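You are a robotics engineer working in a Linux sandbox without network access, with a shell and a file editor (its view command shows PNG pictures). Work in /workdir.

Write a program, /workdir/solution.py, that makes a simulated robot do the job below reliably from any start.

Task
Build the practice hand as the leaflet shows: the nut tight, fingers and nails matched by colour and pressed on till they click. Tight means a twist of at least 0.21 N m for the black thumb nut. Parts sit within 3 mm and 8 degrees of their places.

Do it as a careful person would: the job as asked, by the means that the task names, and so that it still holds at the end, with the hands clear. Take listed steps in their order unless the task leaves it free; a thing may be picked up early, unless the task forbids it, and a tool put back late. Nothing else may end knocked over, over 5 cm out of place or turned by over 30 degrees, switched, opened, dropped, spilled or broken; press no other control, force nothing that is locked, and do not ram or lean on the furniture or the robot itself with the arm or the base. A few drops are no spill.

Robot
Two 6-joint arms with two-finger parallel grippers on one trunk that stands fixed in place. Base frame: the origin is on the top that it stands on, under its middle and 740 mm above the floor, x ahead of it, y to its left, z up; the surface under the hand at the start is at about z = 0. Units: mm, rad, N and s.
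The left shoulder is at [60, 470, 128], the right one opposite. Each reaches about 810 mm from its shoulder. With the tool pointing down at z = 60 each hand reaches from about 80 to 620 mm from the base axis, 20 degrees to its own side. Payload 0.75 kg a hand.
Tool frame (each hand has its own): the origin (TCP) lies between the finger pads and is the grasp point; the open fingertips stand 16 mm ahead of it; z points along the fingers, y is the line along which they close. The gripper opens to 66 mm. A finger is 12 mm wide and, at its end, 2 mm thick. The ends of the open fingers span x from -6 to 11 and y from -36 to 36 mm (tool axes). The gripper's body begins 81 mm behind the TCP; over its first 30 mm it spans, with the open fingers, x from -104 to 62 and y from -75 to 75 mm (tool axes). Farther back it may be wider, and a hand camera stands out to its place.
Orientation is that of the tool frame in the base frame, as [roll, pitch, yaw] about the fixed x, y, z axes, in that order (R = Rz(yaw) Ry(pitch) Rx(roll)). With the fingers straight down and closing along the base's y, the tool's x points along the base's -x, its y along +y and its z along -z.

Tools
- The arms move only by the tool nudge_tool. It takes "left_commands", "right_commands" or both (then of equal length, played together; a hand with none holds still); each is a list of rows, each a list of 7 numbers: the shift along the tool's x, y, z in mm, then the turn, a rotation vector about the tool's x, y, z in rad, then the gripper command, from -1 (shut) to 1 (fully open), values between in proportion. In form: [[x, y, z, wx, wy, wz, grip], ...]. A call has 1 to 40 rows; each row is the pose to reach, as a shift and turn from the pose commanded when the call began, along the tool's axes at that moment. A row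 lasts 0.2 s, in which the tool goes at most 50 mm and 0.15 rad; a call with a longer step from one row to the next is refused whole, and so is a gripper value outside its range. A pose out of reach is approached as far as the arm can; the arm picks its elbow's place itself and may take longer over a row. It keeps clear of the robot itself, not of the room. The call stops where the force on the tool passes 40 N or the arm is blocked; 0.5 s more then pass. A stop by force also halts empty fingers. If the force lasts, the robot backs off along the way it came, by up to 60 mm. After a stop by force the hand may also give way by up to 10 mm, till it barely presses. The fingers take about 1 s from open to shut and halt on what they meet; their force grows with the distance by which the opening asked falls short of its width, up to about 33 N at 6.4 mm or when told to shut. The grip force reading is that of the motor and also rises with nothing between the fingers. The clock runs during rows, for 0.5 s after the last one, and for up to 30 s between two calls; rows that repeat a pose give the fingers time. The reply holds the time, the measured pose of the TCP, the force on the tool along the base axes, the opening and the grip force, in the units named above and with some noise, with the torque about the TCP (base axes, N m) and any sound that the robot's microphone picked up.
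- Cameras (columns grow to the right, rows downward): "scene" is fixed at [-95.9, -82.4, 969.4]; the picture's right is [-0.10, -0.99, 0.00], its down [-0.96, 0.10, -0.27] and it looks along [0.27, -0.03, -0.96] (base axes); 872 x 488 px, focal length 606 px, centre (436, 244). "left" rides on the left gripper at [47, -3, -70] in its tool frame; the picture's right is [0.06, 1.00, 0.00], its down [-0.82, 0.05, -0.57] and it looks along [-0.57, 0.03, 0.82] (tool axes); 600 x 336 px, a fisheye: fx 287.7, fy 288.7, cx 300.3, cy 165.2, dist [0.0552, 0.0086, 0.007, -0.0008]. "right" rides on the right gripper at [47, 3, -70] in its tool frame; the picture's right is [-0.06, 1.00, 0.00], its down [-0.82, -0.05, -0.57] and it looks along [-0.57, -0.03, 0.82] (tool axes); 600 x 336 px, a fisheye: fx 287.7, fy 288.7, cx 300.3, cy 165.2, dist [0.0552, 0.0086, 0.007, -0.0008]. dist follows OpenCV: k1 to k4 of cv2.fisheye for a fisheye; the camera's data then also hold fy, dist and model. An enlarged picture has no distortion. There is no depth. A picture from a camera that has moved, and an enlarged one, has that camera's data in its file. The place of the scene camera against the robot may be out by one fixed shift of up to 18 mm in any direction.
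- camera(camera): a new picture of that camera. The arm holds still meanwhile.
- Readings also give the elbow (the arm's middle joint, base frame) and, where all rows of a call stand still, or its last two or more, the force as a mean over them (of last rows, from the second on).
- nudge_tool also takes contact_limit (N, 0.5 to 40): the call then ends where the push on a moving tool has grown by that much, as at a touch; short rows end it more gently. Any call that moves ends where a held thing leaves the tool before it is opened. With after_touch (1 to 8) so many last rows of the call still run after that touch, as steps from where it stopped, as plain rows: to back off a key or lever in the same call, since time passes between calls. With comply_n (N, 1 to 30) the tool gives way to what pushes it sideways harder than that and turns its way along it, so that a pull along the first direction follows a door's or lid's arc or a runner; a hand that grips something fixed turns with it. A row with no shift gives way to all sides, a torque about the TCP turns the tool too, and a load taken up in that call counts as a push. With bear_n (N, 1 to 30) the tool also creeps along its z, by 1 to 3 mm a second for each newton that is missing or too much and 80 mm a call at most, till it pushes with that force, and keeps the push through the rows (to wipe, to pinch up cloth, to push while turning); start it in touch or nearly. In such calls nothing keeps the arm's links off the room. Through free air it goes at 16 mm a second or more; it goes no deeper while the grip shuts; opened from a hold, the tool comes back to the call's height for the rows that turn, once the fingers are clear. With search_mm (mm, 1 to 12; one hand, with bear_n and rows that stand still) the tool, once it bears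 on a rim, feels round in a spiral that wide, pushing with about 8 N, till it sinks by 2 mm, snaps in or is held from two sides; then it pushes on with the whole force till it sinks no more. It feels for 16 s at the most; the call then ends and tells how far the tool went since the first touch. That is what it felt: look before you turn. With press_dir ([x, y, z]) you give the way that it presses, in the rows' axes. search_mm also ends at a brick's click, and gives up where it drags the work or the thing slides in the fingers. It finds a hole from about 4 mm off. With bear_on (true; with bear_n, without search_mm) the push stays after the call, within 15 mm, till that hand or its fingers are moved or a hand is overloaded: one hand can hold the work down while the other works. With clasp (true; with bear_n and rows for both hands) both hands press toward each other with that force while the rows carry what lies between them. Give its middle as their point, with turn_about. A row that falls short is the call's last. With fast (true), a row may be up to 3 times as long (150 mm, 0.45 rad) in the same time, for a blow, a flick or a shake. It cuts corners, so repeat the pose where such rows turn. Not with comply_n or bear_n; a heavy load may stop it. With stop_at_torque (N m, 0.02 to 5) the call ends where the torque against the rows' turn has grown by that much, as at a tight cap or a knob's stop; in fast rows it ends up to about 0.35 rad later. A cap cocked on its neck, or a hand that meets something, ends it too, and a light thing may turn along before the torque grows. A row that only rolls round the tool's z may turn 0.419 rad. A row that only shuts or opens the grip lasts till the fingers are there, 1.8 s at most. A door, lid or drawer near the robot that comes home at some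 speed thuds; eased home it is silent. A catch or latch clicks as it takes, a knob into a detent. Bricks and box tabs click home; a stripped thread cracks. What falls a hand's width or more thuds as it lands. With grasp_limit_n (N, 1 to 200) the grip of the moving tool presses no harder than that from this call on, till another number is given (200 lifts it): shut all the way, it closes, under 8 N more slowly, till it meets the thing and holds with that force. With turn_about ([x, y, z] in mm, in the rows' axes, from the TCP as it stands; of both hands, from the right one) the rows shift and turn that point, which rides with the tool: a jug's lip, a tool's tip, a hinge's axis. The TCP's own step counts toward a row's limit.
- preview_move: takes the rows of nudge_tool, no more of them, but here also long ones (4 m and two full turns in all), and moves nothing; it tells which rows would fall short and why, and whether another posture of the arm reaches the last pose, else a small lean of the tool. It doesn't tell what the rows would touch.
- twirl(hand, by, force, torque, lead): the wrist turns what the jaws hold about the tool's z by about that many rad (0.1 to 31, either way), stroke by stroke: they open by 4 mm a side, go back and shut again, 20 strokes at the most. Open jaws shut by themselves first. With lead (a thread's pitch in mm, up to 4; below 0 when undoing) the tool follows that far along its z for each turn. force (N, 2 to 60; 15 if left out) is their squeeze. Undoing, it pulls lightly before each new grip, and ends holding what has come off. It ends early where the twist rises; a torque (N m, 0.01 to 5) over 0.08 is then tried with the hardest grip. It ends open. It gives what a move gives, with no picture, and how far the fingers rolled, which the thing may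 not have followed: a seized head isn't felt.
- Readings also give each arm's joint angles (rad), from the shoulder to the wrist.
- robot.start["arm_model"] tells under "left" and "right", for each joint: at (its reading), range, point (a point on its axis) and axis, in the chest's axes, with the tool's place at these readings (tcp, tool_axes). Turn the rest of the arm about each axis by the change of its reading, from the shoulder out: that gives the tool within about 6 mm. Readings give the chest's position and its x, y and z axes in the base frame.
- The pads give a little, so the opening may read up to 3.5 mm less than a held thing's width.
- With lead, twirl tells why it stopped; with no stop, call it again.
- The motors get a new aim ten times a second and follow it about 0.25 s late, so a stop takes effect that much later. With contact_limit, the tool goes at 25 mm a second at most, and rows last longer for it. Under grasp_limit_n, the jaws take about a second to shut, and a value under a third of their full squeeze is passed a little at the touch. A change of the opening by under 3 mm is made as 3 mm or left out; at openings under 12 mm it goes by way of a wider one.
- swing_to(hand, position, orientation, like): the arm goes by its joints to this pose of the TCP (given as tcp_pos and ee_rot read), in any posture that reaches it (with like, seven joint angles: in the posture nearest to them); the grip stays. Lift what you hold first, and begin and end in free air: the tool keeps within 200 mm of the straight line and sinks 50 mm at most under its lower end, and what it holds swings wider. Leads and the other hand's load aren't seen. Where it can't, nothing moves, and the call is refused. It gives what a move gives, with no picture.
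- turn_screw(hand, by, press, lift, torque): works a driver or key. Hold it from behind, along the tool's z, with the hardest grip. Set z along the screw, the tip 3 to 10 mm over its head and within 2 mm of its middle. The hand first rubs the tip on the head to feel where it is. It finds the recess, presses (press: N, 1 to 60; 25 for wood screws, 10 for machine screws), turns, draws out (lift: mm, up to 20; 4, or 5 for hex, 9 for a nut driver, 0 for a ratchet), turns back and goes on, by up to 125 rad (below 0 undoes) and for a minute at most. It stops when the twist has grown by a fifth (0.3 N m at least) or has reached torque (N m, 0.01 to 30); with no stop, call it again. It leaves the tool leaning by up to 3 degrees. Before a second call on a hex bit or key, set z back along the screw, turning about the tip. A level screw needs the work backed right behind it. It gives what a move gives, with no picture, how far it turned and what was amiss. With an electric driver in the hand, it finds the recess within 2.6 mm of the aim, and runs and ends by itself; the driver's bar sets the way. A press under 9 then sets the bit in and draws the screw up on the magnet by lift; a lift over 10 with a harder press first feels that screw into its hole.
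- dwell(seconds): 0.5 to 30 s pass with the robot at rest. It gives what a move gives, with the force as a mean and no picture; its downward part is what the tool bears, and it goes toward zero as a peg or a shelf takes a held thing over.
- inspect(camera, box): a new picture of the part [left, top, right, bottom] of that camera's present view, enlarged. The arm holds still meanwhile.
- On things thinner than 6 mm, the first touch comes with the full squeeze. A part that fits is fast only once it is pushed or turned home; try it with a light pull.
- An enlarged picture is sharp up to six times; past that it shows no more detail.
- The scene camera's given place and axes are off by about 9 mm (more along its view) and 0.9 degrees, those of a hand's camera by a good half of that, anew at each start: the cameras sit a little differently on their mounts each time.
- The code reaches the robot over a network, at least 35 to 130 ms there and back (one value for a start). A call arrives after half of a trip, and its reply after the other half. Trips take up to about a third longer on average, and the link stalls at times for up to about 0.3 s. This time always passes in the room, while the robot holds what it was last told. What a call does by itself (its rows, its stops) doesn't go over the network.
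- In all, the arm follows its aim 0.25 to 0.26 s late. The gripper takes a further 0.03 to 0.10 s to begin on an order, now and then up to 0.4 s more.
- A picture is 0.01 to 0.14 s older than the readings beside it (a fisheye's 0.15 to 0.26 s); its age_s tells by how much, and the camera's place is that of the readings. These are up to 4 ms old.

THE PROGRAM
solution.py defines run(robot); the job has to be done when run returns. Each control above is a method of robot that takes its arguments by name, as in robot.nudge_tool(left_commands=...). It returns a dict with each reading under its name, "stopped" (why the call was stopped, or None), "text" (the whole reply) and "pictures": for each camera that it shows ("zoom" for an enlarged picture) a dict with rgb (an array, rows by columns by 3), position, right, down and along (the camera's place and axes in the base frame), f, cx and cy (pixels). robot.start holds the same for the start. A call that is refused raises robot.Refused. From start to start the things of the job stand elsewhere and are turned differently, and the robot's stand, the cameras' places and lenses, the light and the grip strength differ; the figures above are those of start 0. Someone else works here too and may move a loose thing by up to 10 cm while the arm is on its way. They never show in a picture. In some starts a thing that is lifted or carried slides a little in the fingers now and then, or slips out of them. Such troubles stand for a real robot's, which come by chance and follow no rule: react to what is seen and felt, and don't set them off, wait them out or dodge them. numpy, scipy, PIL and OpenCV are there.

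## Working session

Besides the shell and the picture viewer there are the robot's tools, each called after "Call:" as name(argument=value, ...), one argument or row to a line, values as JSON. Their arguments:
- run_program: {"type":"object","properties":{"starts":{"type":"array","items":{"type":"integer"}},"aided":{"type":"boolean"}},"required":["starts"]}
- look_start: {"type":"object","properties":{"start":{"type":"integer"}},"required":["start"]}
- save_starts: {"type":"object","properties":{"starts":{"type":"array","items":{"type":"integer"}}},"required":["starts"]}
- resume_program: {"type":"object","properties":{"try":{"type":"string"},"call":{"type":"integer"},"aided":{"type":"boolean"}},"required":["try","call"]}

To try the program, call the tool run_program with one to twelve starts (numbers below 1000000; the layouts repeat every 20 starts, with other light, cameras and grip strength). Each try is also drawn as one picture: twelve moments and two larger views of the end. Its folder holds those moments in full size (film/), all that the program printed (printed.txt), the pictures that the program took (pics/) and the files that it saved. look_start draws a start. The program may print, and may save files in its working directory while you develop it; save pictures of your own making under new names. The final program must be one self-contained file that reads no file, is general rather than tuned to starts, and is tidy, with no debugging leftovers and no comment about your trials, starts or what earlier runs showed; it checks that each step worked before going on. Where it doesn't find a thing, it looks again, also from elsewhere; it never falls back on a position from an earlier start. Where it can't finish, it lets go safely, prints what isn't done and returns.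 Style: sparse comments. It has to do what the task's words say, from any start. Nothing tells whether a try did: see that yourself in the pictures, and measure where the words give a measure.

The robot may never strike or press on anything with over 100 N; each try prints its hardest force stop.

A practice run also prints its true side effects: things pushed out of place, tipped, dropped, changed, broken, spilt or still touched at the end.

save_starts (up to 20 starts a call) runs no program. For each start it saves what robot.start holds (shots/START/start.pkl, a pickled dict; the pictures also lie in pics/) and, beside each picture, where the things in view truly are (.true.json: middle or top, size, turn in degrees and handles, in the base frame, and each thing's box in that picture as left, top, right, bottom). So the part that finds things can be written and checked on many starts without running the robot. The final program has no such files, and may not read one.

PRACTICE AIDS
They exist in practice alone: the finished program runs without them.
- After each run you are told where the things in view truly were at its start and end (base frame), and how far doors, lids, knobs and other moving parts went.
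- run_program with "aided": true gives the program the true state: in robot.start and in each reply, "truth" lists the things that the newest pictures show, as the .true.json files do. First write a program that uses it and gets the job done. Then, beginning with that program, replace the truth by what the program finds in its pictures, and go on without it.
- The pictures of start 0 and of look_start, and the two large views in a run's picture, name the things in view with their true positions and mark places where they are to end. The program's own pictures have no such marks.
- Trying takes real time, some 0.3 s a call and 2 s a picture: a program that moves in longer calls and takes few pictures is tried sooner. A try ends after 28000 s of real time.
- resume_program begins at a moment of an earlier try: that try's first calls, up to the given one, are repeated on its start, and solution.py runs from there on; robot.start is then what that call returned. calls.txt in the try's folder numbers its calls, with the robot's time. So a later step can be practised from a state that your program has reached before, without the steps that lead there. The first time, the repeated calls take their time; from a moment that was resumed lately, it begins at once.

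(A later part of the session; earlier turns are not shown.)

View /workdir/v/sc8.png

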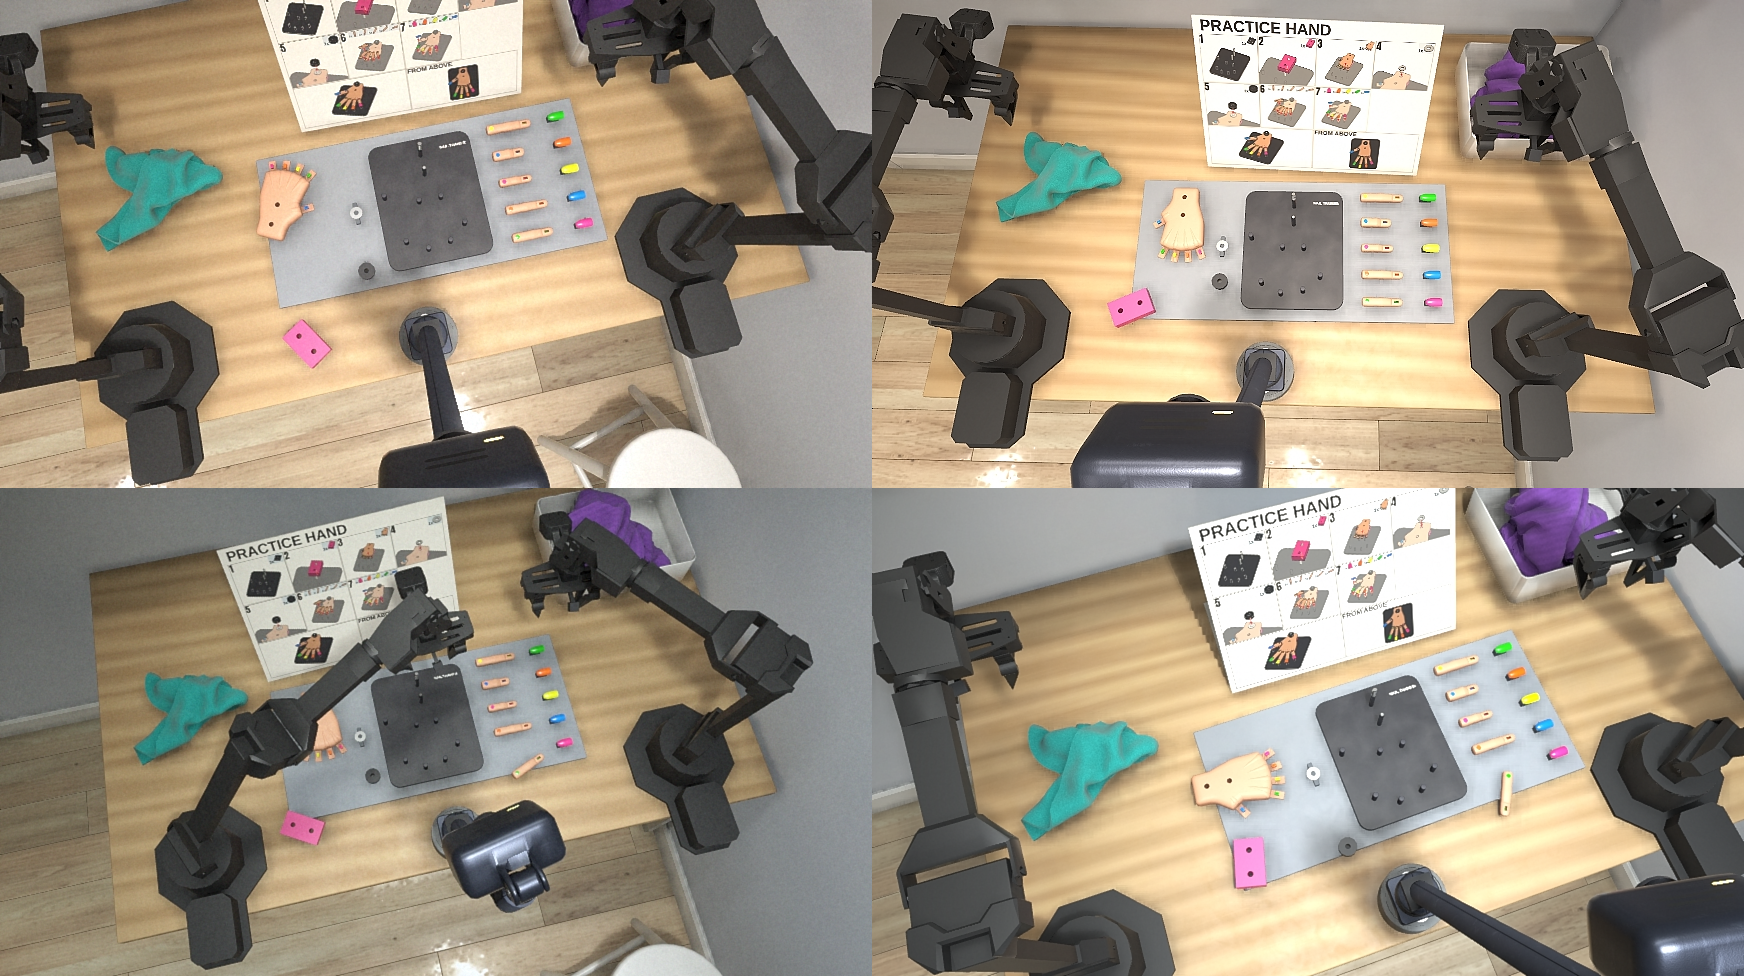

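```bash
cd /workdir; cat > solution.py <<'E'
import numpy as np
from PIL import Image
def run(robot):
    boxes = {'l1':[325,25,455,100],'l2':[445,25,575,100],'l3':[325,80,455,135],'l4':[440,80,570,135],'l5':[330,120,450,175],'l6':[435,120,555,180],
     'palm':[260,180,390,270],'plate1':[360,185,480,255],'plate2':[360,245,480,315],'f1':[475,185,595,255],'f2':[475,245,595,315],'blk':[225,265,375,335]}
    for k,b in boxes.items():
        r = robot.inspect(camera='scene', box=b)
        p = r['pictures']['zoom']
        print(k, {a:(v if a!='rgb' else v.shape) for a,v in p.items()}, r['text'])
        Image.fromarray(p['rgb']).save(f'z_{k}.png')
E
```

```text
(no output)
```

Call:
run_program(
  starts=[9],
  aided=true,
)

```text
start 9: the program ran to its end; ended at 3 s after 12 calls; force stops 0; side effects: none; picture: runs/002_start9/film.png
truly, at the start (base frame, mm): black trainer plate middle [231.0, -41.0, 44.0], turned -90.0 degrees; pink wrist block middle [110.0, 251.0, 18.0], turned -155.0 degrees; practice palm middle [275.0, 179.0, 19.0], turned -90.0 degrees; wrist washer middle [233.0, 94.0, 17.0], turned -90.0 degrees; black thumb nut middle [163.0, 93.0, 16.0], turned -90.0 degrees; practice thumb middle [287.0, -198.0, 16.0], turned 58.0 degrees; index finger middle [131.0, -207.0, 16.0], turned 24.0 degrees; middle finger middle [340.0, -211.0, 16.0], turned 8.0 degrees; ring finger middle [183.0, -209.0, 16.0], turned -8.0 degrees; little finger middle [235.0, -200.0, 16.0], turned -24.0 degrees; blue false nail middle [185.0, -304.0, 22.0], turned 58.0 degrees; green false nail middle [339.0, -302.0, 22.0], turned 24.0 degrees; yellow false nail middle [235.0, -302.0, 22.0], turned 8.0 degrees; orange false nail middle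 [288.0, -301.0, 22.0], turned -8.0 degrees; pink false nail middle [133.0, -304.0, 22.0], turned -24.0 degrees; teal face towel middle [375.0, 419.0, 22.0], its own corners [[468.0, 492.0, 5.0], [379.0, 391.0, 3.0], [439.0, 387.0, 14.0], [277.0, 532.0, 3.0]], 24% lying open
truly, at the end (base frame, mm): black trainer plate middle [231.0, -41.0, 44.0], turned -90.0 degrees; pink wrist block middle [110.0, 251.0, 18.0], turned -155.0 degrees; practice palm middle [275.0, 179.0, 19.0], turned -90.0 degrees; wrist washer middle [233.0, 94.0, 17.0], turned -90.0 degrees; black thumb nut middle [163.0, 93.0, 16.0], turned -90.0 degrees; practice thumb middle [287.0, -198.0, 16.0], turned 58.0 degrees; index finger middle [131.0, -207.0, 16.0], turned 24.0 degrees; middle finger middle [340.0, -211.0, 16.0], turned 8.0 degrees; ring finger middle [183.0, -209.0, 16.0], turned -8.0 degrees; little finger middle [235.0, -200.0, 16.0], turned -24.0 degrees; blue false nail middle [185.0, -304.0, 22.0], turned 58.0 degrees; green false nail middle [339.0, -302.0, 22.0], turned 24.0 degrees; yellow false nail middle [235.0, -302.0, 22.0], turned 8.0 degrees; orange false nail middle [288.0, -301.0, 22.0], turned -8.0 degrees; pink false nail middle [133.0, -304.0, 22.0], turned -24.0 degrees; teal face towel middle [375.0, 419.0, 22.0], its own corners [[468.0, 492.0, 5.0], [379.0, 391.0, 3.0], [439.0, 387.0, 14.0], [277.0, 532.0, 3.0]], 24% lying open
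1 times; it has an f, cx and cy of its own
l5 {'position': array([ -98.3,  -70.5, 1054.1]), 'right': array([ 0.0376, -0.9993,  0.    ]), 'down': array([-0.9502, -0.0358, -0.3097]), 'along': array([ 0.3095,  0.0117, -0.9508]), 'f': 4091.4, 'cx': 770.3, 'cy': 945.2, 'age_s': 0.097, 'rgb': (488, 872, 3)} 7.27 times; it has an f, cx and cy of its own
l6 {'position': array([ -98.3,  -70.5, 1054.1]), 'right': array([ 0.0376, -0.9993,  0.    ]), 'down': array([-0.9502, -0.0358, -0.3097]), 'along': array([ 0.3095,  0.0117, -0.9508]), 'f': 4091.4, 'cx': 7.3, 'cy': 927.1, 'age_s': 0.11, 'rgb': (488, 872, 3)} 7.27 times; it has an f, cx and cy of its own
palm {'position': array([ -98.3,  -70.5, 1054.1]), 'right': array([ 0.0376, -0.9993,  0.    ]), 'down': array([-0.9502, -0.0358, -0.3097]), 'along': array([ 0.3095,  0.0117, -0.9508]), 'f': 3052.9, 'cx': 1037.9, 'cy': 347.0, 'age_s': 0.112, 'rgb': (488, 872, 3)} 5.42 times; it has an f, cx and cy of its own
plate1 {'position': array([ -98.3,  -70.5, 1054.1]), 'right': array([ 0.0376, -0.9993,  0.    ]), 'down': array([-0.9502, -0.0358, -0.3097]), 'along': array([ 0.3095,  0.0117, -0.9508]), 'f': 3925.2, 'cx': 547.5, 'cy': 411.3, 'age_s': 0.077, 'rgb': (488, 872, 3)} 6.97 times; it has an f, cx and cy of its own
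plate2 {'position': array([ -98.3,  -70.5, 1054.1]), 'right': array([ 0.0376, -0.9993,  0.    ]), 'down': array([-0.9502, -0.0358, -0.3097]), 'along': array([ 0.3095,  0.0117, -0.9508]), 'f': 3925.2, 'cx': 547.5, 'cy': -7.0, 'age_s': 0.11, 'rgb': (488, 872, 3)} 6.97 times; it has an f, cx and cy of its own
f1 {'position': array([ -98.3,  -70.5, 1054.1]), 'right': array([ 0.0376, -0.9993,  0.    ]), 'down': array([-0.9502, -0.0358, -0.3097]), 'along': array([ 0.3095,  0.0117, -0.9508]), 'f': 3925.2, 'cx': -254.2, 'cy': 411.3, 'age_s': 0.085, 'rgb': (488, 872, 3)} 6.97 times; it has an f, cx and cy of its own
f2 {'position': array([ -98.3,  -70.5, 1054.1]), 'right': array([ 0.0376, -0.9993,  0.    ]), 'down': array([-0.9502, -0.0358, -0.3097]), 'along': array([ 0.3095,  0.0117, -0.9508]), 'f': 3925.2, 'cx': -254.2, 'cy': -7.0, 'age_s': 0.061, 'rgb': (488, 872, 3)} 6.97 times; it has an f, cx and cy of its own
blk {'position': array([ -98.3,  -70.5, 1054.1]), 'right': array([ 0.0376, -0.9993,  0.    ]), 'down': array([-0.9502, -0.0358, -0.3097]), 'along': array([ 0.3095,  0.0117, -0.9508]), 'f': 3273.1, 'cx': 1226.6, 'cy': -81.5, 'age_s': 0.103, 'rgb': (488, 872, 3)} 5.81 times; it has an f, cx and cy of its own
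```

```bash
cd /workdir; ls -R runs | head -80; cat runs/002_start9/calls.txt; cat > mont.py <<'E'
import sys
from PIL import Image
def mont(out, files, cols=2, scale=1.0):
    ims=[Image.open(f).convert('RGB') for f in files]
    ims=[i.resize((int(i.width*scale),int(i.height*scale)),Image.LANCZOS) for i in ims]
    w=max(i.width for i in ims);h=max(i.height for i in ims)
    rows=(len(ims)+cols-1)//cols
    m=Image.new('RGB',(w*cols,h*rows))
    for k,i in enumerate(ims): m.paste(i,((k%cols)*w,(k//cols)*h))
    m.save(out)
if __name__=='__main__':
    mont(sys.argv[1],sys.argv[4:],int(sys.argv[2]),float(sys.argv[3]))
E
cd runs/002_start9; python3 ../../mont.py ../../v/a.png 2 1 $(find . -name 'z_l?.png' | sort);  python3 ../../mont.py ../../v/b.png 2 1 $(find . -name 'z_*.png' | grep -v z_l | sort)
```

```text
runs:
002_start9

runs/002_start9:
calls.txt
film
film.png
pics
printed.txt
solution.py
z_blk.png
z_f1.png
z_f2.png
z_l1.png
z_l2.png
z_l3.png
z_l4.png
z_l5.png
z_l6.png
z_palm.png
z_plate1.png
z_plate2.png

runs/002_start9/film:
00_0s.png
01_0s.png
02_0s.png
03_0s.png
04_0s.png
05_0s.png
06_3s.png
07_3s.png
08_3s.png
09_3s.png
10_3s.png
11_3s.png

runs/002_start9/pics:
000_left.json
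000_left.png
000_right.json
000_right.png
000_scene.json
000_scene.png
001_zoom.json
001_zoom.png
002_zoom.json
002_zoom.png
003_zoom.json
003_zoom.png
004_zoom.json
004_zoom.png
005_zoom.json
005_zoom.png
006_zoom.json
006_zoom.png
007_zoom.json
007_zoom.png
008_zoom.json
008_zoom.png
009_zoom.json
009_zoom.png
010_zoom.json
010_zoom.png
011_zoom.json
011_zoom.png
012_zoom.json
012_zoom.png
1 0.1 s inspect
2 0.3 s inspect
3 0.6 s inspect
4 0.9 s inspect
5 1.1 s inspect
6 1.4 s inspect
7 1.7 s inspect
8 2.0 s inspect
9 2.3 s inspect
10 2.6 s inspect
11 2.9 s inspect
12 3.2 s inspect
```

View /workdir/v/a.png

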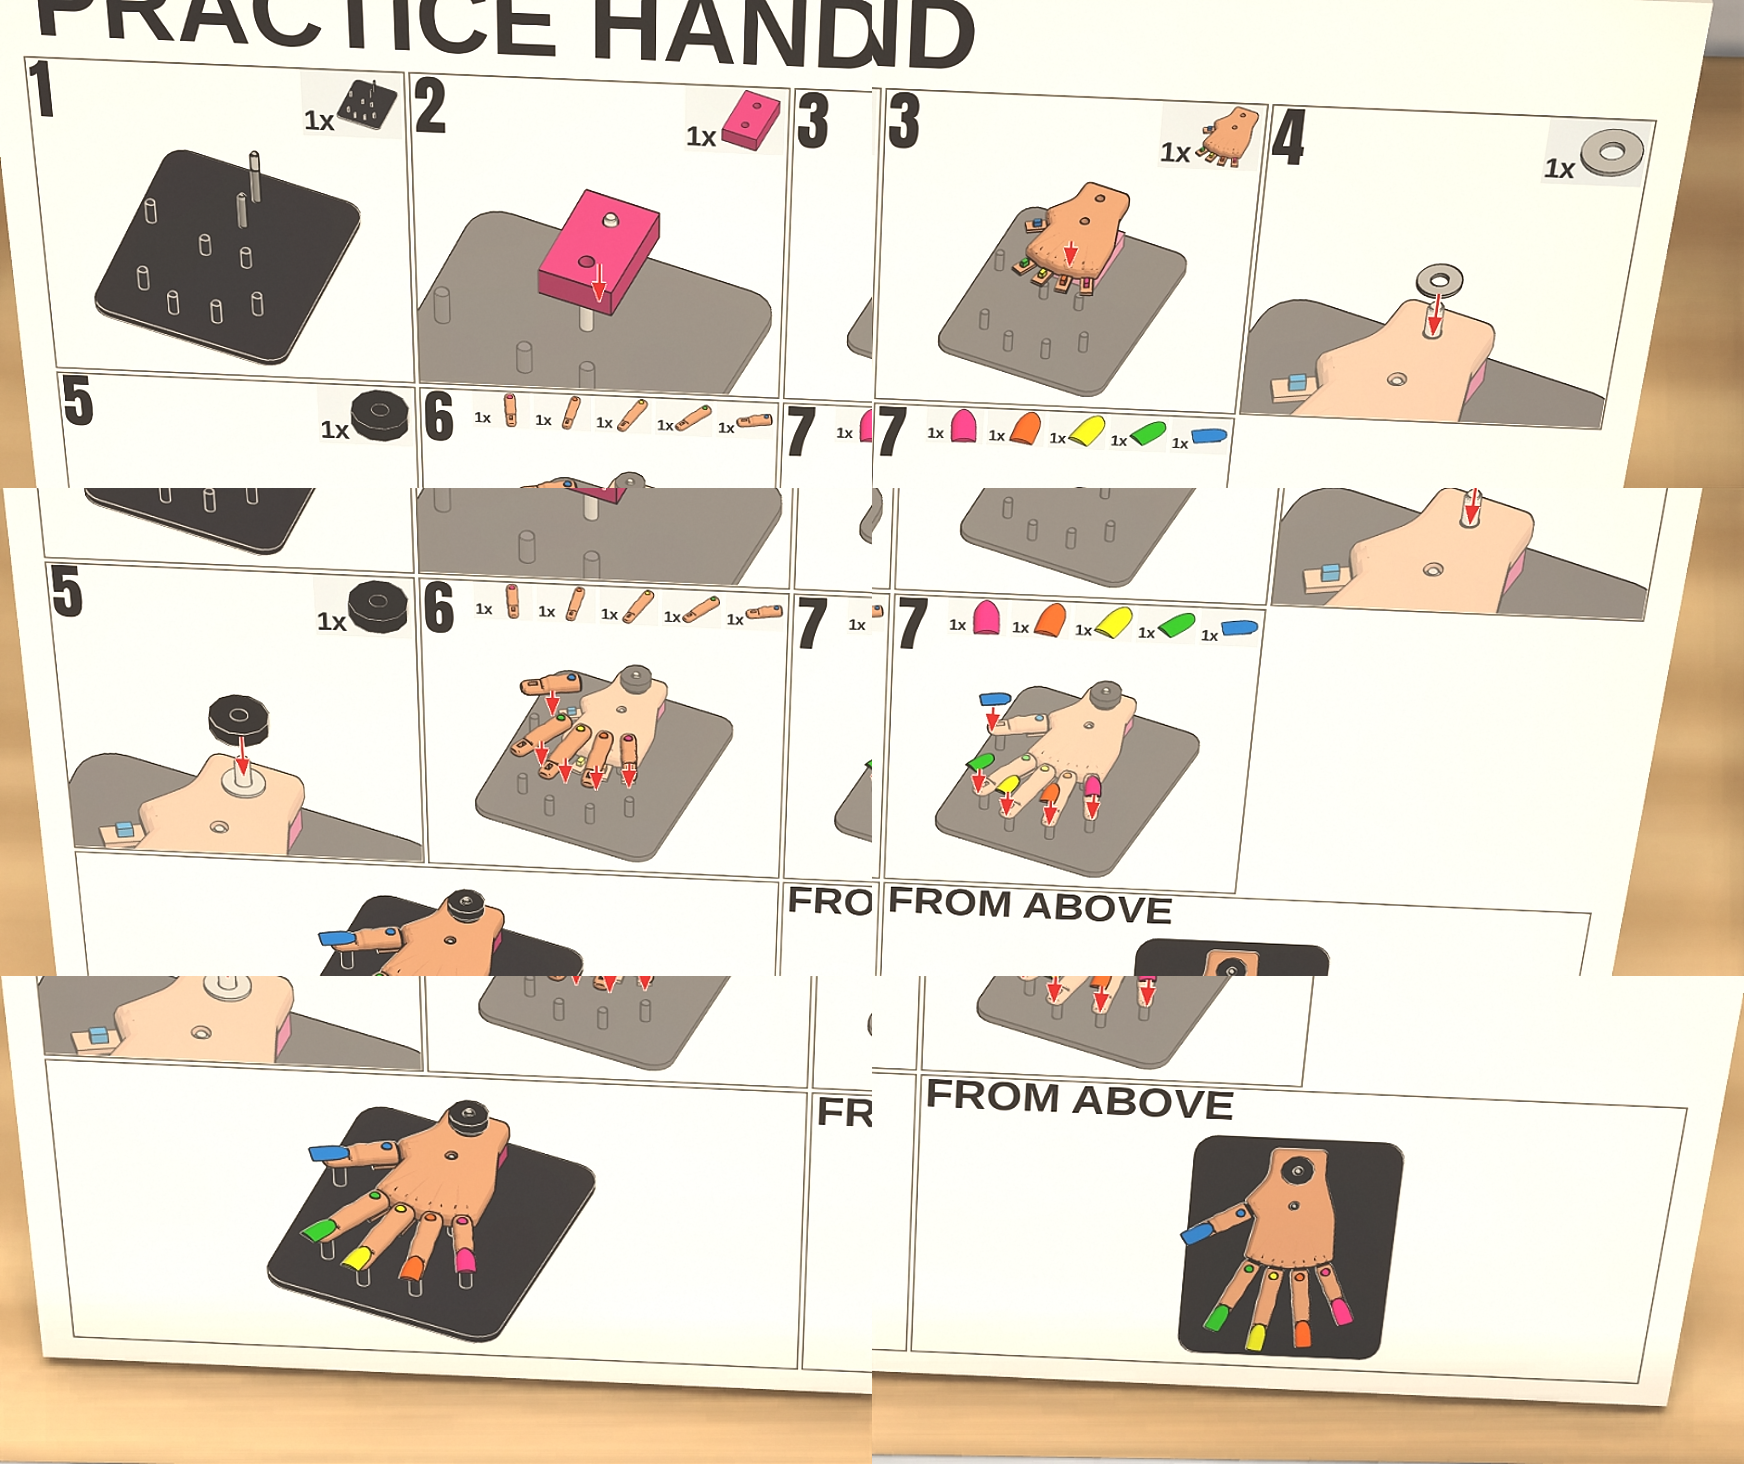

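View /workdir/v/b.png

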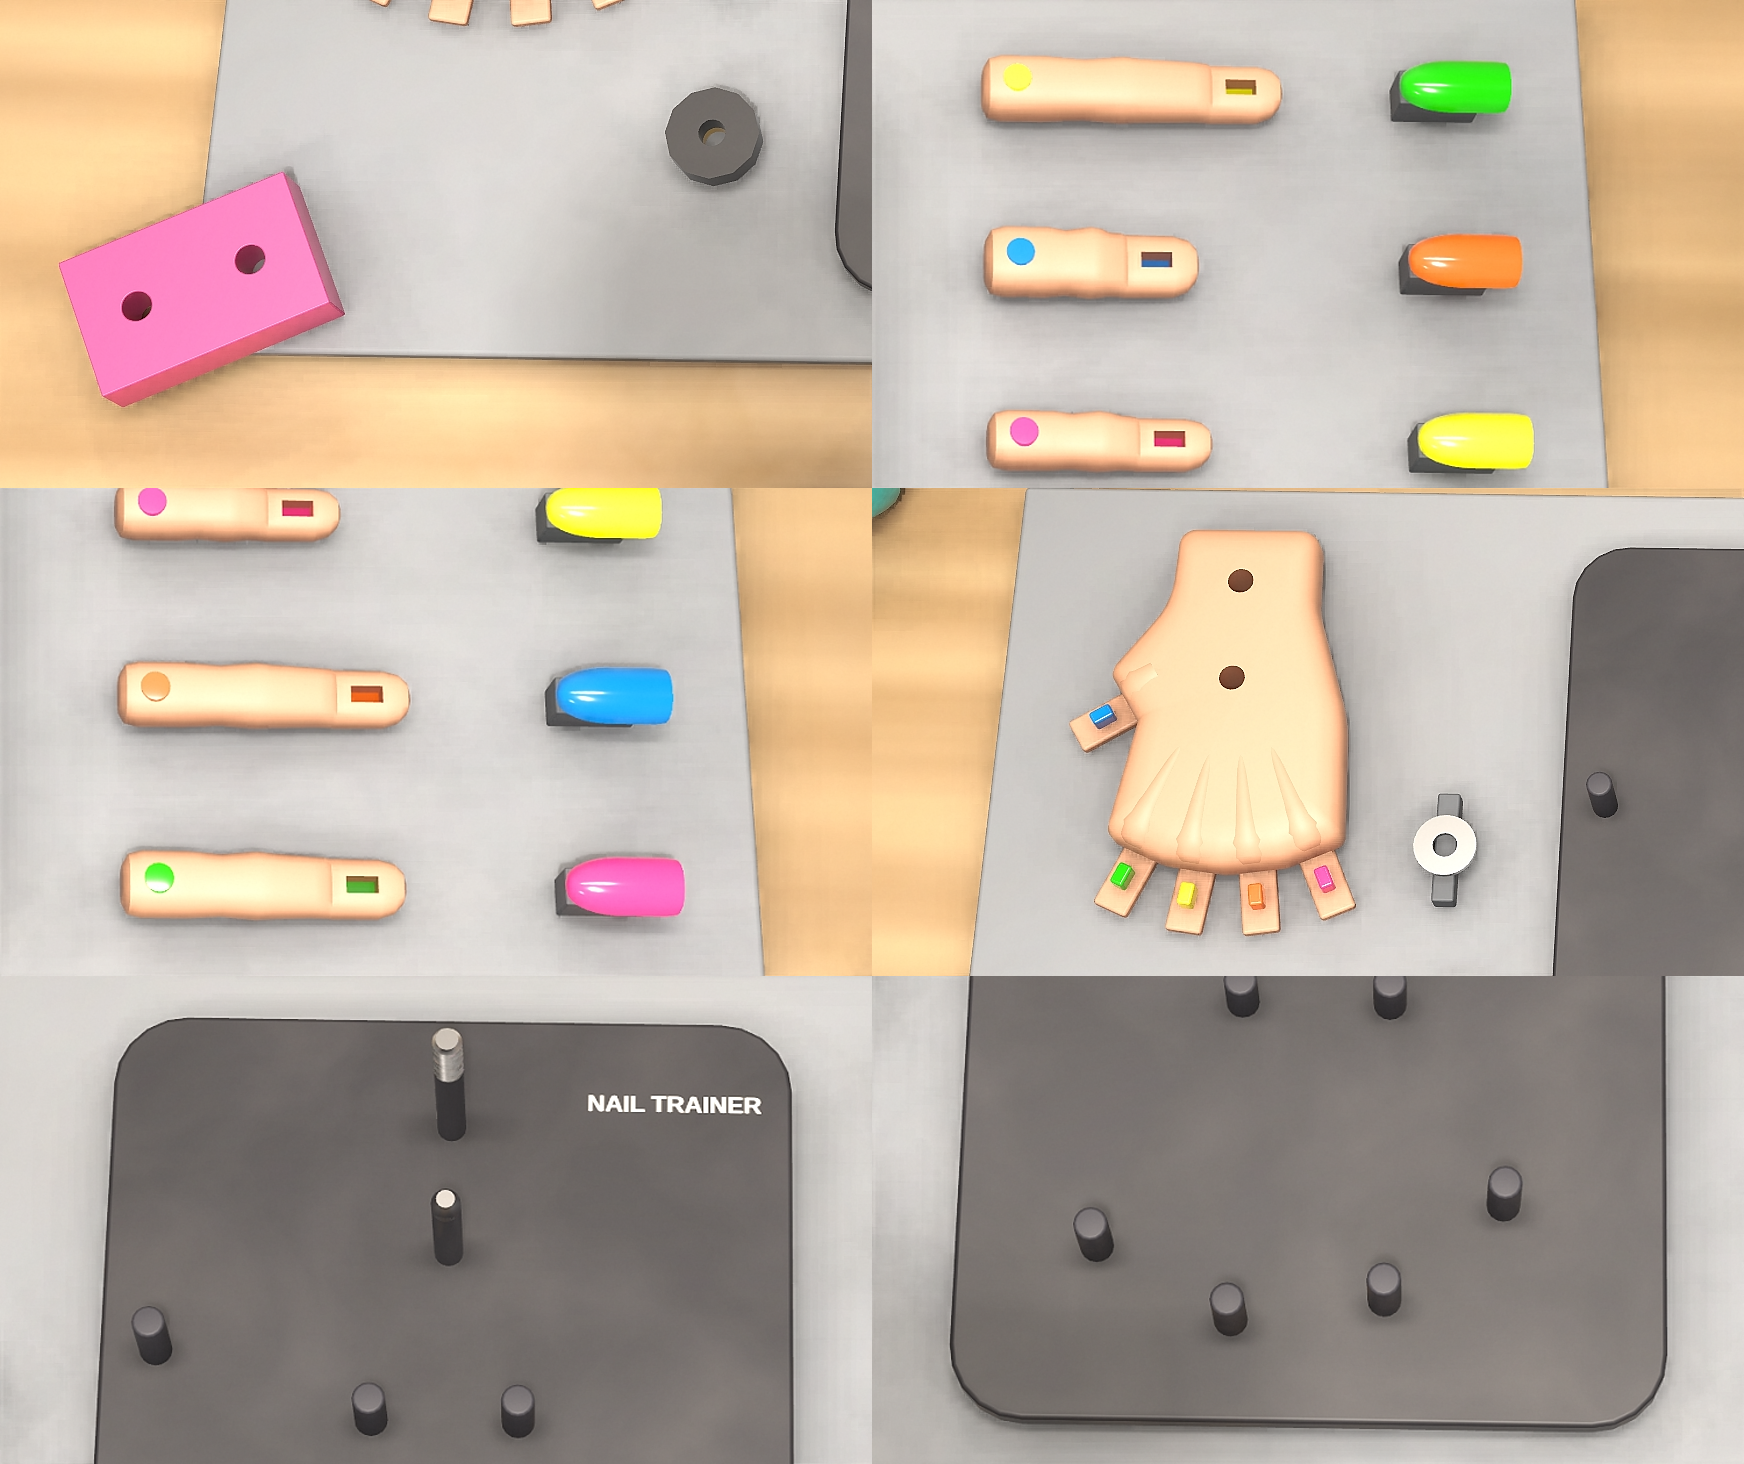

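```bash
cd /workdir; cat > solution.py <<'E'
import numpy as np, time, os, sys
from scipy.spatial.transform import Rotation as Rot
def run(robot):
    print(os.getcwd(), os.path.exists('/workdir/mont.py'), os.cpu_count())
    s=robot.start
    def show(r,h='left'):
        print(r['t'], r[h+'_tcp_pos'], r[h+'_ee_rot'], r[h+'_force'], r['stopped'], list(r.get('pictures',{})))
    t=time.time()
    r=robot.nudge_tool(left_commands=[[0,0,0,0,0,0,1]]); print(r['text']); print(r.keys(), time.time()-t); show(r)
    rows=[[145*k/12,-500*k/12,20*k/12,0,0,0,1] for k in range(1,13)]
    print(robot.preview_move(left_commands=rows))
    t=time.time();r=robot.nudge_tool(left_commands=rows); show(r); print(time.time()-t); print(r['text'])
    r=robot.dwell(seconds=1); show(r)
    for ax in (0,1,2):
        for sg in (1,-1):
            for k in range(8):
                row=[0,0,0,0,0,0,1]; row[ax]=sg*1.0
                r=robot.nudge_tool(left_commands=[row]); show(r)
    t=time.time();r=robot.camera(camera='left'); show(r) if 't' in r else print(r.keys()); print(time.time()-t)
    t=time.time();r=robot.inspect(camera='left',box=[150,0,450,168]); print(r.keys(), r['text'],time.time()-t); print({a:(v if a!='rgb' else v.shape) for a,v in r['pictures']['zoom'].items()})
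    r=robot.inspect(camera='left',box=[0,0,600,336]); print(r['text']); print({a:(v if a!='rgb' else v.shape) for a,v in r['pictures']['zoom'].items()})
    r=robot.inspect(camera='left',box=[100,50,200,150]); print(r['text']); print({a:(v if a!='rgb' else v.shape) for a,v in r['pictures']['zoom'].items()})
    print(r.get('truth'))
E
```

```text
(no output)
```

Call:
run_program(
  starts=[9],
)

```text
start 9: the program ran to its end; ended at 45 s after 56 calls; force stops 0; side effects: none; picture: runs/003_start9/film.png
truly, at the start (base frame, mm): black trainer plate middle [231.0, -41.0, 44.0], turned -90.0 degrees; pink wrist block middle [110.0, 251.0, 18.0], turned -155.0 degrees; practice palm middle [275.0, 179.0, 19.0], turned -90.0 degrees; wrist washer middle [233.0, 94.0, 17.0], turned -90.0 degrees; black thumb nut middle [163.0, 93.0, 16.0], turned -90.0 degrees; practice thumb middle [287.0, -198.0, 16.0], turned 58.0 degrees; index finger middle [131.0, -207.0, 16.0], turned 24.0 degrees; middle finger middle [340.0, -211.0, 16.0], turned 8.0 degrees; ring finger middle [183.0, -209.0, 16.0], turned -8.0 degrees; little finger middle [235.0, -200.0, 16.0], turned -24.0 degrees; blue false nail middle [185.0, -304.0, 22.0], turned 58.0 degrees; green false nail middle [339.0, -302.0, 22.0], turned 24.0 degrees; yellow false nail middle [235.0, -302.0, 22.0], turned 8.0 degrees; orange false nail middle [288.0, -301.0, 22.0], turned -8.0 degrees; pink false nail middle [133.0, -304.0, 22.0], turned -24.0 degrees; teal face towel middle [375.0, 419.0, 22.0], its own corners [[468.0, 492.0, 5.0], [379.0, 391.0, 3.0], [439.0, 387.0, 14.0], [277.0, 532.0, 3.0]], 24% lying open
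truly, at the end (base frame, mm): black trainer plate middle [231.0, -41.0, 44.0], turned -90.0 degrees; pink wrist block middle [110.0, 251.0, 18.0], turned -155.0 degrees; practice palm middle [275.0, 179.0, 19.0], turned -90.0 degrees; wrist washer middle [233.0, 94.0, 17.0], turned -90.0 degrees; black thumb nut middle [163.0, 93.0, 16.0], turned -90.0 degrees; practice thumb middle [287.0, -198.0, 16.0], turned 58.0 degrees; index finger middle [131.0, -207.0, 16.0], turned 24.0 degrees; middle finger middle [340.0, -211.0, 16.0], turned 8.0 degrees; ring finger middle [183.0, -209.0, 16.0], turned -8.0 degrees; little finger middle [235.0, -200.0, 16.0], turned -24.0 degrees; blue false nail middle [185.0, -304.0, 22.0], turned 58.0 degrees; green false nail middle [339.0, -302.0, 22.0], turned 24.0 degrees; yellow false nail middle [235.0, -302.0, 22.0], turned 8.0 degrees; orange false nail middle [288.0, -301.0, 22.0], turned -8.0 degrees; pink false nail middle [133.0, -304.0, 22.0], turned -24.0 degrees; hand parts board middle [234.0, -41.0, 11.0], turned -90.0 degrees
[3.124, 0.0, -3.14] [-9.9, 26.3, -9.6] None []
30.8 [251.5, -28.5, 181.6] [3.126, 0.002, -3.14] [-10.1, 27.3, -10.8] None []
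31.8 [251.8, -30.2, 180.9] [3.126, 0.002, -3.141] [-6.6, 19.3, -6.9] None []
32.6 [251.7, -30.3, 180.8] [3.124, 0.0, -3.141] [0.2, 0.5, 2.4] None []
33.4 [252.2, -30.8, 179.3] [3.126, 0.002, -3.141] [4.5, -10.9, 7.5] None []
34.2 [252.0, -30.9, 175.0] [3.121, -0.002, -3.141] [6.0, -13.7, 6.9] None []
35.0 [251.9, -31.3, 172.5] [3.119, -0.002, 3.141] [6.2, -15.5, 7.5] None []
35.8 [252.2, -31.4, 170.2] [3.115, -0.002, -3.141] [6.2, -16.0, 7.9] None []
36.6 [251.9, -31.3, 169.6] [3.115, -0.004, -3.141] [6.5, -16.4, 8.1] None []
37.4 [251.9, -31.1, 162.0] [3.105, -0.007, 3.142] [9.0, -23.5, 7.6] None []
38.2 [251.8, -31.0, 161.9] [3.105, -0.007, 3.142] [3.5, -7.2, 1.5] None []
39.0 [251.8, -30.9, 162.0] [3.105, -0.007, 3.142] [-2.8, 7.2, -6.1] None []
39.8 [251.5, -30.5, 163.7] [3.105, -0.007, 3.142] [-6.3, 15.0, -9.3] None []
40.6 [251.5, -30.4, 167.3] [3.108, -0.005, -3.142] [-6.8, 18.0, -9.4] None []
41.4 [251.5, -30.6, 167.6] [3.11, -0.005, -3.142] [1.3, -1.1, -1.1] None []
42.2 [251.3, -30.0, 167.8] [3.108, -0.005, -3.142] [-7.0, 16.1, -9.3] None []
43.0 [251.3, -30.2, 168.0] [3.108, -0.005, -3.142] [-6.0, 15.4, -8.4] None []
43.8 [251.5, -30.3, 174.1] [3.117, -0.002, -3.141] [-7.9, 21.8, -9.4] None []
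44.6 [251.3, -30.2, 178.6] [3.12, 0.0, 3.141] [-9.4, 24.7, -10.3] None []
dict_keys(['stopped', 'text', 'taken', 'pictures'])
0.8235342502593994
dict_keys(['stopped', 'text', '1.67 times; it has an f, cx and cy of its own', 'pictures']) 1.67 times; it has an f, cx and cy of its own 0.7647674083709717
{'position': array([204.3, -34. , 248.8]), 'right': array([-0.0584,  0.9981,  0.0201]), 'down': array([0.8173, 0.0363, 0.5751]), 'along': array([ 0.5733,  0.05  , -0.8178]), 'f': 480.0, 'cx': 300.4, 'cy': 462.1, 'age_s': 0.198, 'rgb': (600, 600, 3)}
0.61 times; it has an f, cx and cy of its own
{'position': array([204.3, -34.1, 248.8]), 'right': array([-0.0584,  0.9981,  0.02  ]), 'down': array([0.8173, 0.0363, 0.5751]), 'along': array([ 0.5734,  0.05  , -0.8178]), 'f': 175.6, 'cx': 300.4, 'cy': 296.2, 'age_s': 0.198, 'rgb': (600, 600, 3)}
4.29 times; it has an f, cx and cy of its own
{'position': array([204.3, -34.1, 248.8]), 'right': array([-0.0584,  0.9981,  0.02  ]), 'down': array([0.8173, 0.0363, 0.5752]), 'along': array([ 0.5734,  0.05  , -0.8177]), 'f': 1234.4, 'cx': 1045.4, 'cy': 633.2, 'age_s': 0.198, 'rgb': (600, 600, 3)}
None
```

```bash
cd /workdir; cat runs/003_start9/printed.txt | head -110; ls runs/003_start9/pics
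```

```text
/workdir/runs/003_start9 True 2
t: 1.3
left_tcp_pos: [395.7, 469.6, 204.5]
left_ee_rot: [-3.142, -0.009, 3.141]
left_force: [0.3, -0.3, 0.5]
left_mean force: [-0.25, 0.03, 0.29]
left_torque: [-0.04, 0.16, 0.0]
left_width: 65.9
left_grasp_force: 0.1
left_joint angles: [0.002, -0.068, 0.0, 1.73, 0.0, 1.491, 0.0]
left_elbow: [99.1, 470.0, 431.1]
right_tcp_pos: [293.1, -355.2, 310.6]
right_ee_rot: [-3.14, -0.006, -3.14]
right_force: [0.6, 2.0, 1.7]
right_mean force: [0.87, 0.86, 1.41]
right_torque: [-0.12, -0.01, -0.03]
right_width: 65.9
right_grasp_force: 0.1
right_joint angles: [0.457, -0.29, 0.0, 1.597, 0.002, 1.84, 0.454]
right_elbow: [34.0, -483.2, 433.0]
left joints allow a turn about the tool's z of: [2.967, -2.967]
chest position: [-0.2, 0.2, 128.1]
chest axes: [[1.0, 0.0, 0.0], [0.0, 1.0, 0.0], [0.0, 0.0, 1.0]]
dict_keys(['stopped', 'text', 't', 'left_tcp_pos', 'left_ee_rot', 'left_force', 'left_mean force', 'left_torque', 'left_width', 'left_grasp_force', 'left_joint angles', 'left_elbow', 'right_tcp_pos', 'right_ee_rot', 'right_force', 'right_mean force', 'right_torque', 'right_width', 'right_grasp_force', 'right_joint angles', 'right_elbow', "left joints allow a turn about the tool's z of", 'chest position', 'chest axes', 'pictures']) 1.0620551109313965
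1.3 [395.7, 469.6, 204.5] [-3.142, -0.009, 3.141] [0.3, -0.3, 0.5] None []
{'stopped': None, 'text': 'every row is in reach', 'every row is in reach': '', 'pictures': {}}
4.4 [251.1, -26.2, 178.1] [3.121, -0.002, 3.14] [-9.6, 23.5, -8.4] None []
2.5613434314727783
t: 4.4
left_tcp_pos: [251.1, -26.2, 178.1]
left_ee_rot: [3.121, -0.002, 3.14]
left_force: [-9.6, 23.5, -8.4]
left_torque: [-0.16, -0.05, 0.01]
left_width: 65.9
left_grasp_force: 0.0
left_joint angles: [1.206, 0.719, 0.0, 0.639, -0.005, 1.803, 1.203]
left_elbow: [147.0, 243.1, 314.2]
right_tcp_pos: [293.0, -355.3, 310.5]
right_ee_rot: [-3.14, -0.006, -3.14]
right_force: [0.1, 1.5, 1.2]
right_torque: [-0.07, -0.03, -0.03]
right_width: 65.9
right_grasp_force: 0.1
right_joint angles: [0.457, -0.29, 0.0, 1.599, 0.002, 1.84, 0.454]
right_elbow: [34.0, -483.2, 433.0]
left joints allow a turn about the tool's z of: [4.189, -1.745]
chest position: [-0.2, 0.2, 128.1]
chest axes: [[1.0, 0.0, 0.0], [0.0, 1.0, 0.0], [0.0, 0.0, 1.0]]
6.0 [251.4, -28.3, 179.0] [3.126, 0.0, 3.14] [-8.7, 23.2, -8.8] None []
6.8 [251.3, -28.5, 179.1] [3.126, 0.0, 3.14] [-4.9, 13.6, -4.2] None []
7.6 [249.9, -28.8, 179.2] [3.124, 0.0, 3.14] [-6.9, 18.6, -5.9] None []
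8.4 [248.4, -29.2, 179.1] [3.124, 0.0, 3.14] [-2.0, 7.1, -2.1] None []
9.2 [248.2, -29.3, 179.0] [3.124, 0.0, 3.14] [-1.2, 5.5, -1.7] None []
10.0 [246.5, -29.8, 179.2] [3.124, 0.0, 3.14] [-3.3, 9.8, -2.2] None []
10.8 [246.4, -29.9, 179.2] [3.124, 0.0, 3.14] [-2.0, 7.5, -2.6] None []
11.6 [245.5, -30.4, 179.0] [3.124, 0.0, 3.14] [3.7, -8.0, 5.4] None []
12.4 [244.8, -30.9, 178.9] [3.123, 0.0, 3.14] [3.9, -8.6, 4.7] None []
13.2 [244.7, -30.8, 178.7] [3.123, 0.0, 3.14] [1.4, -1.8, 2.5] None []
14.0 [244.7, -30.7, 178.6] [3.123, 0.0, 3.14] [-4.8, 15.7, -5.7] None []
14.8 [244.7, -30.5, 178.7] [3.123, 0.0, 3.14] [-9.0, 23.4, -10.1] None []
15.6 [245.1, -30.4, 179.0] [3.123, 0.0, 3.14] [-9.3, 25.6, -10.0] None []
16.4 [246.0, -30.4, 180.8] [3.126, 0.001, -3.141] [-10.4, 26.9, -10.3] None []
17.2 [247.1, -30.3, 180.8] [3.126, 0.001, -3.141] [-10.6, 27.1, -10.1] None []
18.0 [248.0, -30.9, 181.2] [3.124, 0.0, -3.141] [-10.3, 27.3, -10.7] None []
18.8 [249.0, -30.4, 181.3] [3.124, 0.0, -3.141] [-10.1, 25.4, -10.5] None []
19.6 [249.5, -30.5, 179.6] [3.122, 0.0, 3.142] [3.9, -13.4, 8.3] None []
20.4 [249.7, -30.2, 177.4] [3.119, -0.002, -3.141] [4.8, -15.5, 7.0] None []
21.2 [249.5, -29.7, 169.9] [3.107, -0.007, 3.141] [8.7, -23.0, 7.5] None []
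22.1 [249.6, -29.1, 166.5] [3.1, -0.009, -3.141] [9.2, -23.6, 6.6] None []
22.9 [250.2, -27.5, 162.5] [3.093, -0.011, -3.14] [10.4, -30.4, 7.9] None []
23.6 [249.9, -26.4, 162.8] [3.094, -0.011, -3.14] [10.4, -29.9, 7.0] None []
24.4 [249.9, -26.2, 162.7] [3.094, -0.011, -3.14] [11.0, -30.2, 7.3] None []
25.2 [249.7, -24.7, 163.5] [3.094, -0.011, -3.14] [10.8, -29.3, 7.7] None []
26.0 [250.4, -24.0, 163.5] [3.093, -0.011, -3.14] [-2.6, 6.8, -8.0] None []
26.8 [250.6, -24.8, 167.2] [3.102, -0.009, -3.14] [-4.7, 11.8, -8.0] None []
27.6 [250.6, -24.9, 167.7] [3.102, -0.007, -3.14] [-4.8, 11.1, -8.6] None []
28.4 [250.6, -25.2, 171.8] [3.108, -0.005, -3.14] [-5.5, 15.9, -9.3] None []
29.2 [251.0, -26.2, 179.4] [3.121, 0.0, -3.14] [-9.2, 24.6, -9.8] None []
30.0 [251.5, -27.7, 181.6] [3.124, 0.0, -3.14] [-9.9, 26.3, -9.6] None []
30.8 [251.5, -28.5, 181.6] [3.126, 0.002, -3.14] [-10.1, 27.3, -10.8] None []
31.8 [251.8, -30.2, 180.9] [3.126, 0.002, -3.141] [-6.6, 19.3, -6.9] None []
32.6 [251.7, -30.3, 180.8] [3.124, 0.0, -3.141] [0.2, 0.5, 2.4] None []
33.4 [252.2, -30.8, 179.3] [3.126, 0.002, -3.141] [4.5, -10.9, 7.5] None []
34.2 [252.0, -30.9, 175.0] [3.121, -0.002, -3.141] [6.0, -13.7, 6.9] None []
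35.0 [251.9, -31.3, 172.5] [3.119, -0.002, 3.141] [6.2, -15.5, 7.5] None []
35.8 [252.2, -31.4, 170.2] [3.115, -0.002, -3.141] [6.2, -16.0, 7.9] None []
36.6 [251.9, -31.3, 169.6] [3.115, -0.004, -3.141] [6.5, -16.4, 8.1] None []
37.4 [251.9, -31.1, 162.0] [3.105, -0.007, 3.142] [9.0, -23.5, 7.6] None []
38.2 [251.8, -31.0, 161.9] [3.105, -0.007, 3.142] [3.5, -7.2, 1.5] None []
39.0 [251.8, -30.9, 162.0] [3.105, -0.007, 3.142] [-2.8, 7.2, -6.1] None []
39.8 [251.5, -30.5, 163.7] [3.105, -0.007, 3.142] [-6.3, 15.0, -9.3] None []
40.6 [251.5, -30.4, 167.3] [3.108, -0.005, -3.142] [-6.8, 18.0, -9.4] None []
41.4 [251.5, -30.6, 167.6] [3.11, -0.005, -3.142] [1.3, -1.1, -1.1] None []
42.2 [251.3, -30.0, 167.8] [3.108, -0.005, -3.142] [-7.0, 16.1, -9.3] None []
43.0 [251.3, -30.2, 168.0] [3.108, -0.005, -3.142] [-6.0, 15.4, -8.4] None []
43.8 [251.5, -30.3, 174.1] [3.117, -0.002, -3.141] [-7.9, 21.8, -9.4] None []
44.6 [251.3, -30.2, 178.6] [3.12, 0.0, 3.141] [-9.4, 24.7, -10.3] None []
dict_keys(['stopped', 'text', 'taken', 'pictures'])
0.8235342502593994
dict_keys(['stopped', 'text', '1.67 times; it has an f, cx and cy of its own', 'pictures']) 1.67 times; it has an f, cx and cy of its own 0.7647674083709717
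{'position': array([204.3, -34. , 248.8]), 'right': array([-0.0584,  0.9981,  0.0201]), 'down': array([0.8173, 0.0363, 0.5751]), 'along': array([ 0.5733,  0.05  , -0.8178]), 'f': 480.0, 'cx': 300.4, 'cy': 462.1, 'age_s': 0.198, 'rgb': (600, 600, 3)}
0.61 times; it has an f, cx and cy of its own
{'position': array([204.3, -34.1, 248.8]), 'right': array([-0.0584,  0.9981,  0.02  ]), 'down': array([0.8173, 0.0363, 0.5751]), 'along': array([ 0.5734,  0.05  , -0.8178]), 'f': 175.6, 'cx': 300.4, 'cy': 296.2, 'age_s': 0.198, 'rgb': (600, 600, 3)}
4.29 times; it has an f, cx and cy of its own
{'position': array([204.3, -34.1, 248.8]), 'right': array([-0.0584,  0.9981,  0.02  ]), 'down': array([0.8173, 0.0363, 0.5752]), 'along': array([ 0.5734,  0.05  , -0.8177]), 'f': 1234.4, 'cx': 1045.4, 'cy': 633.2, 'age_s': 0.198, 'rgb': (600, 600, 3)}
None
000_left.json
000_left.png
000_right.json
000_right.png
000_scene.json
000_scene.png
060_left.json
060_left.png
061_zoom.json
061_zoom.png
062_zoom.json
062_zoom.png
064_zoom.json
064_zoom.png
```

View /workdir/runs/003_start9/film.png

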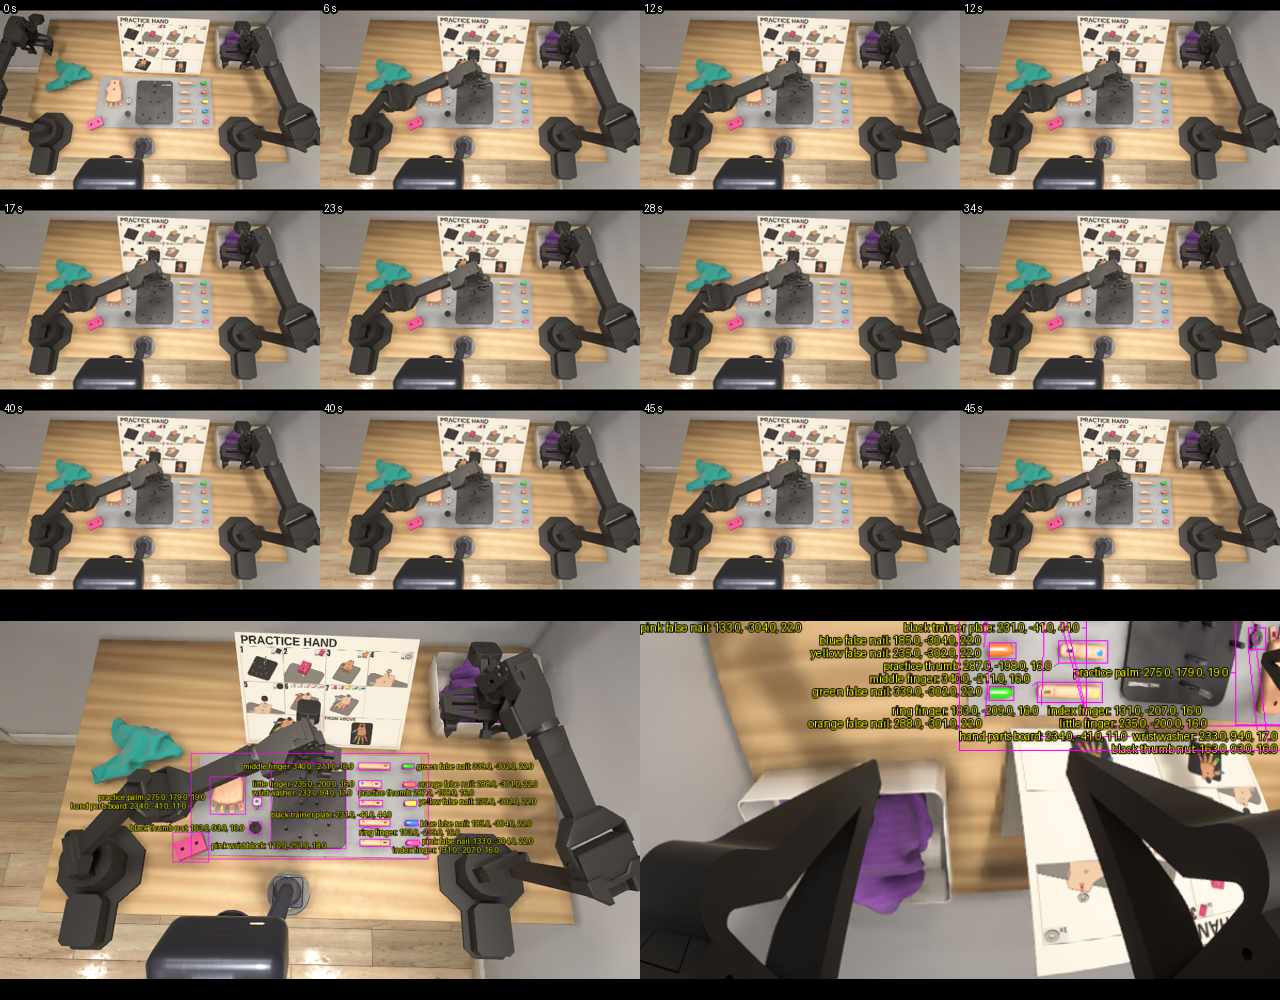

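```bash
cd /workdir/runs/003_start9/pics; python3 ../../../mont.py ../../../v/a.png 2 1 060_left.png 061_zoom.png 062_zoom.png 064_zoom.png
```

```text
(no output)
```

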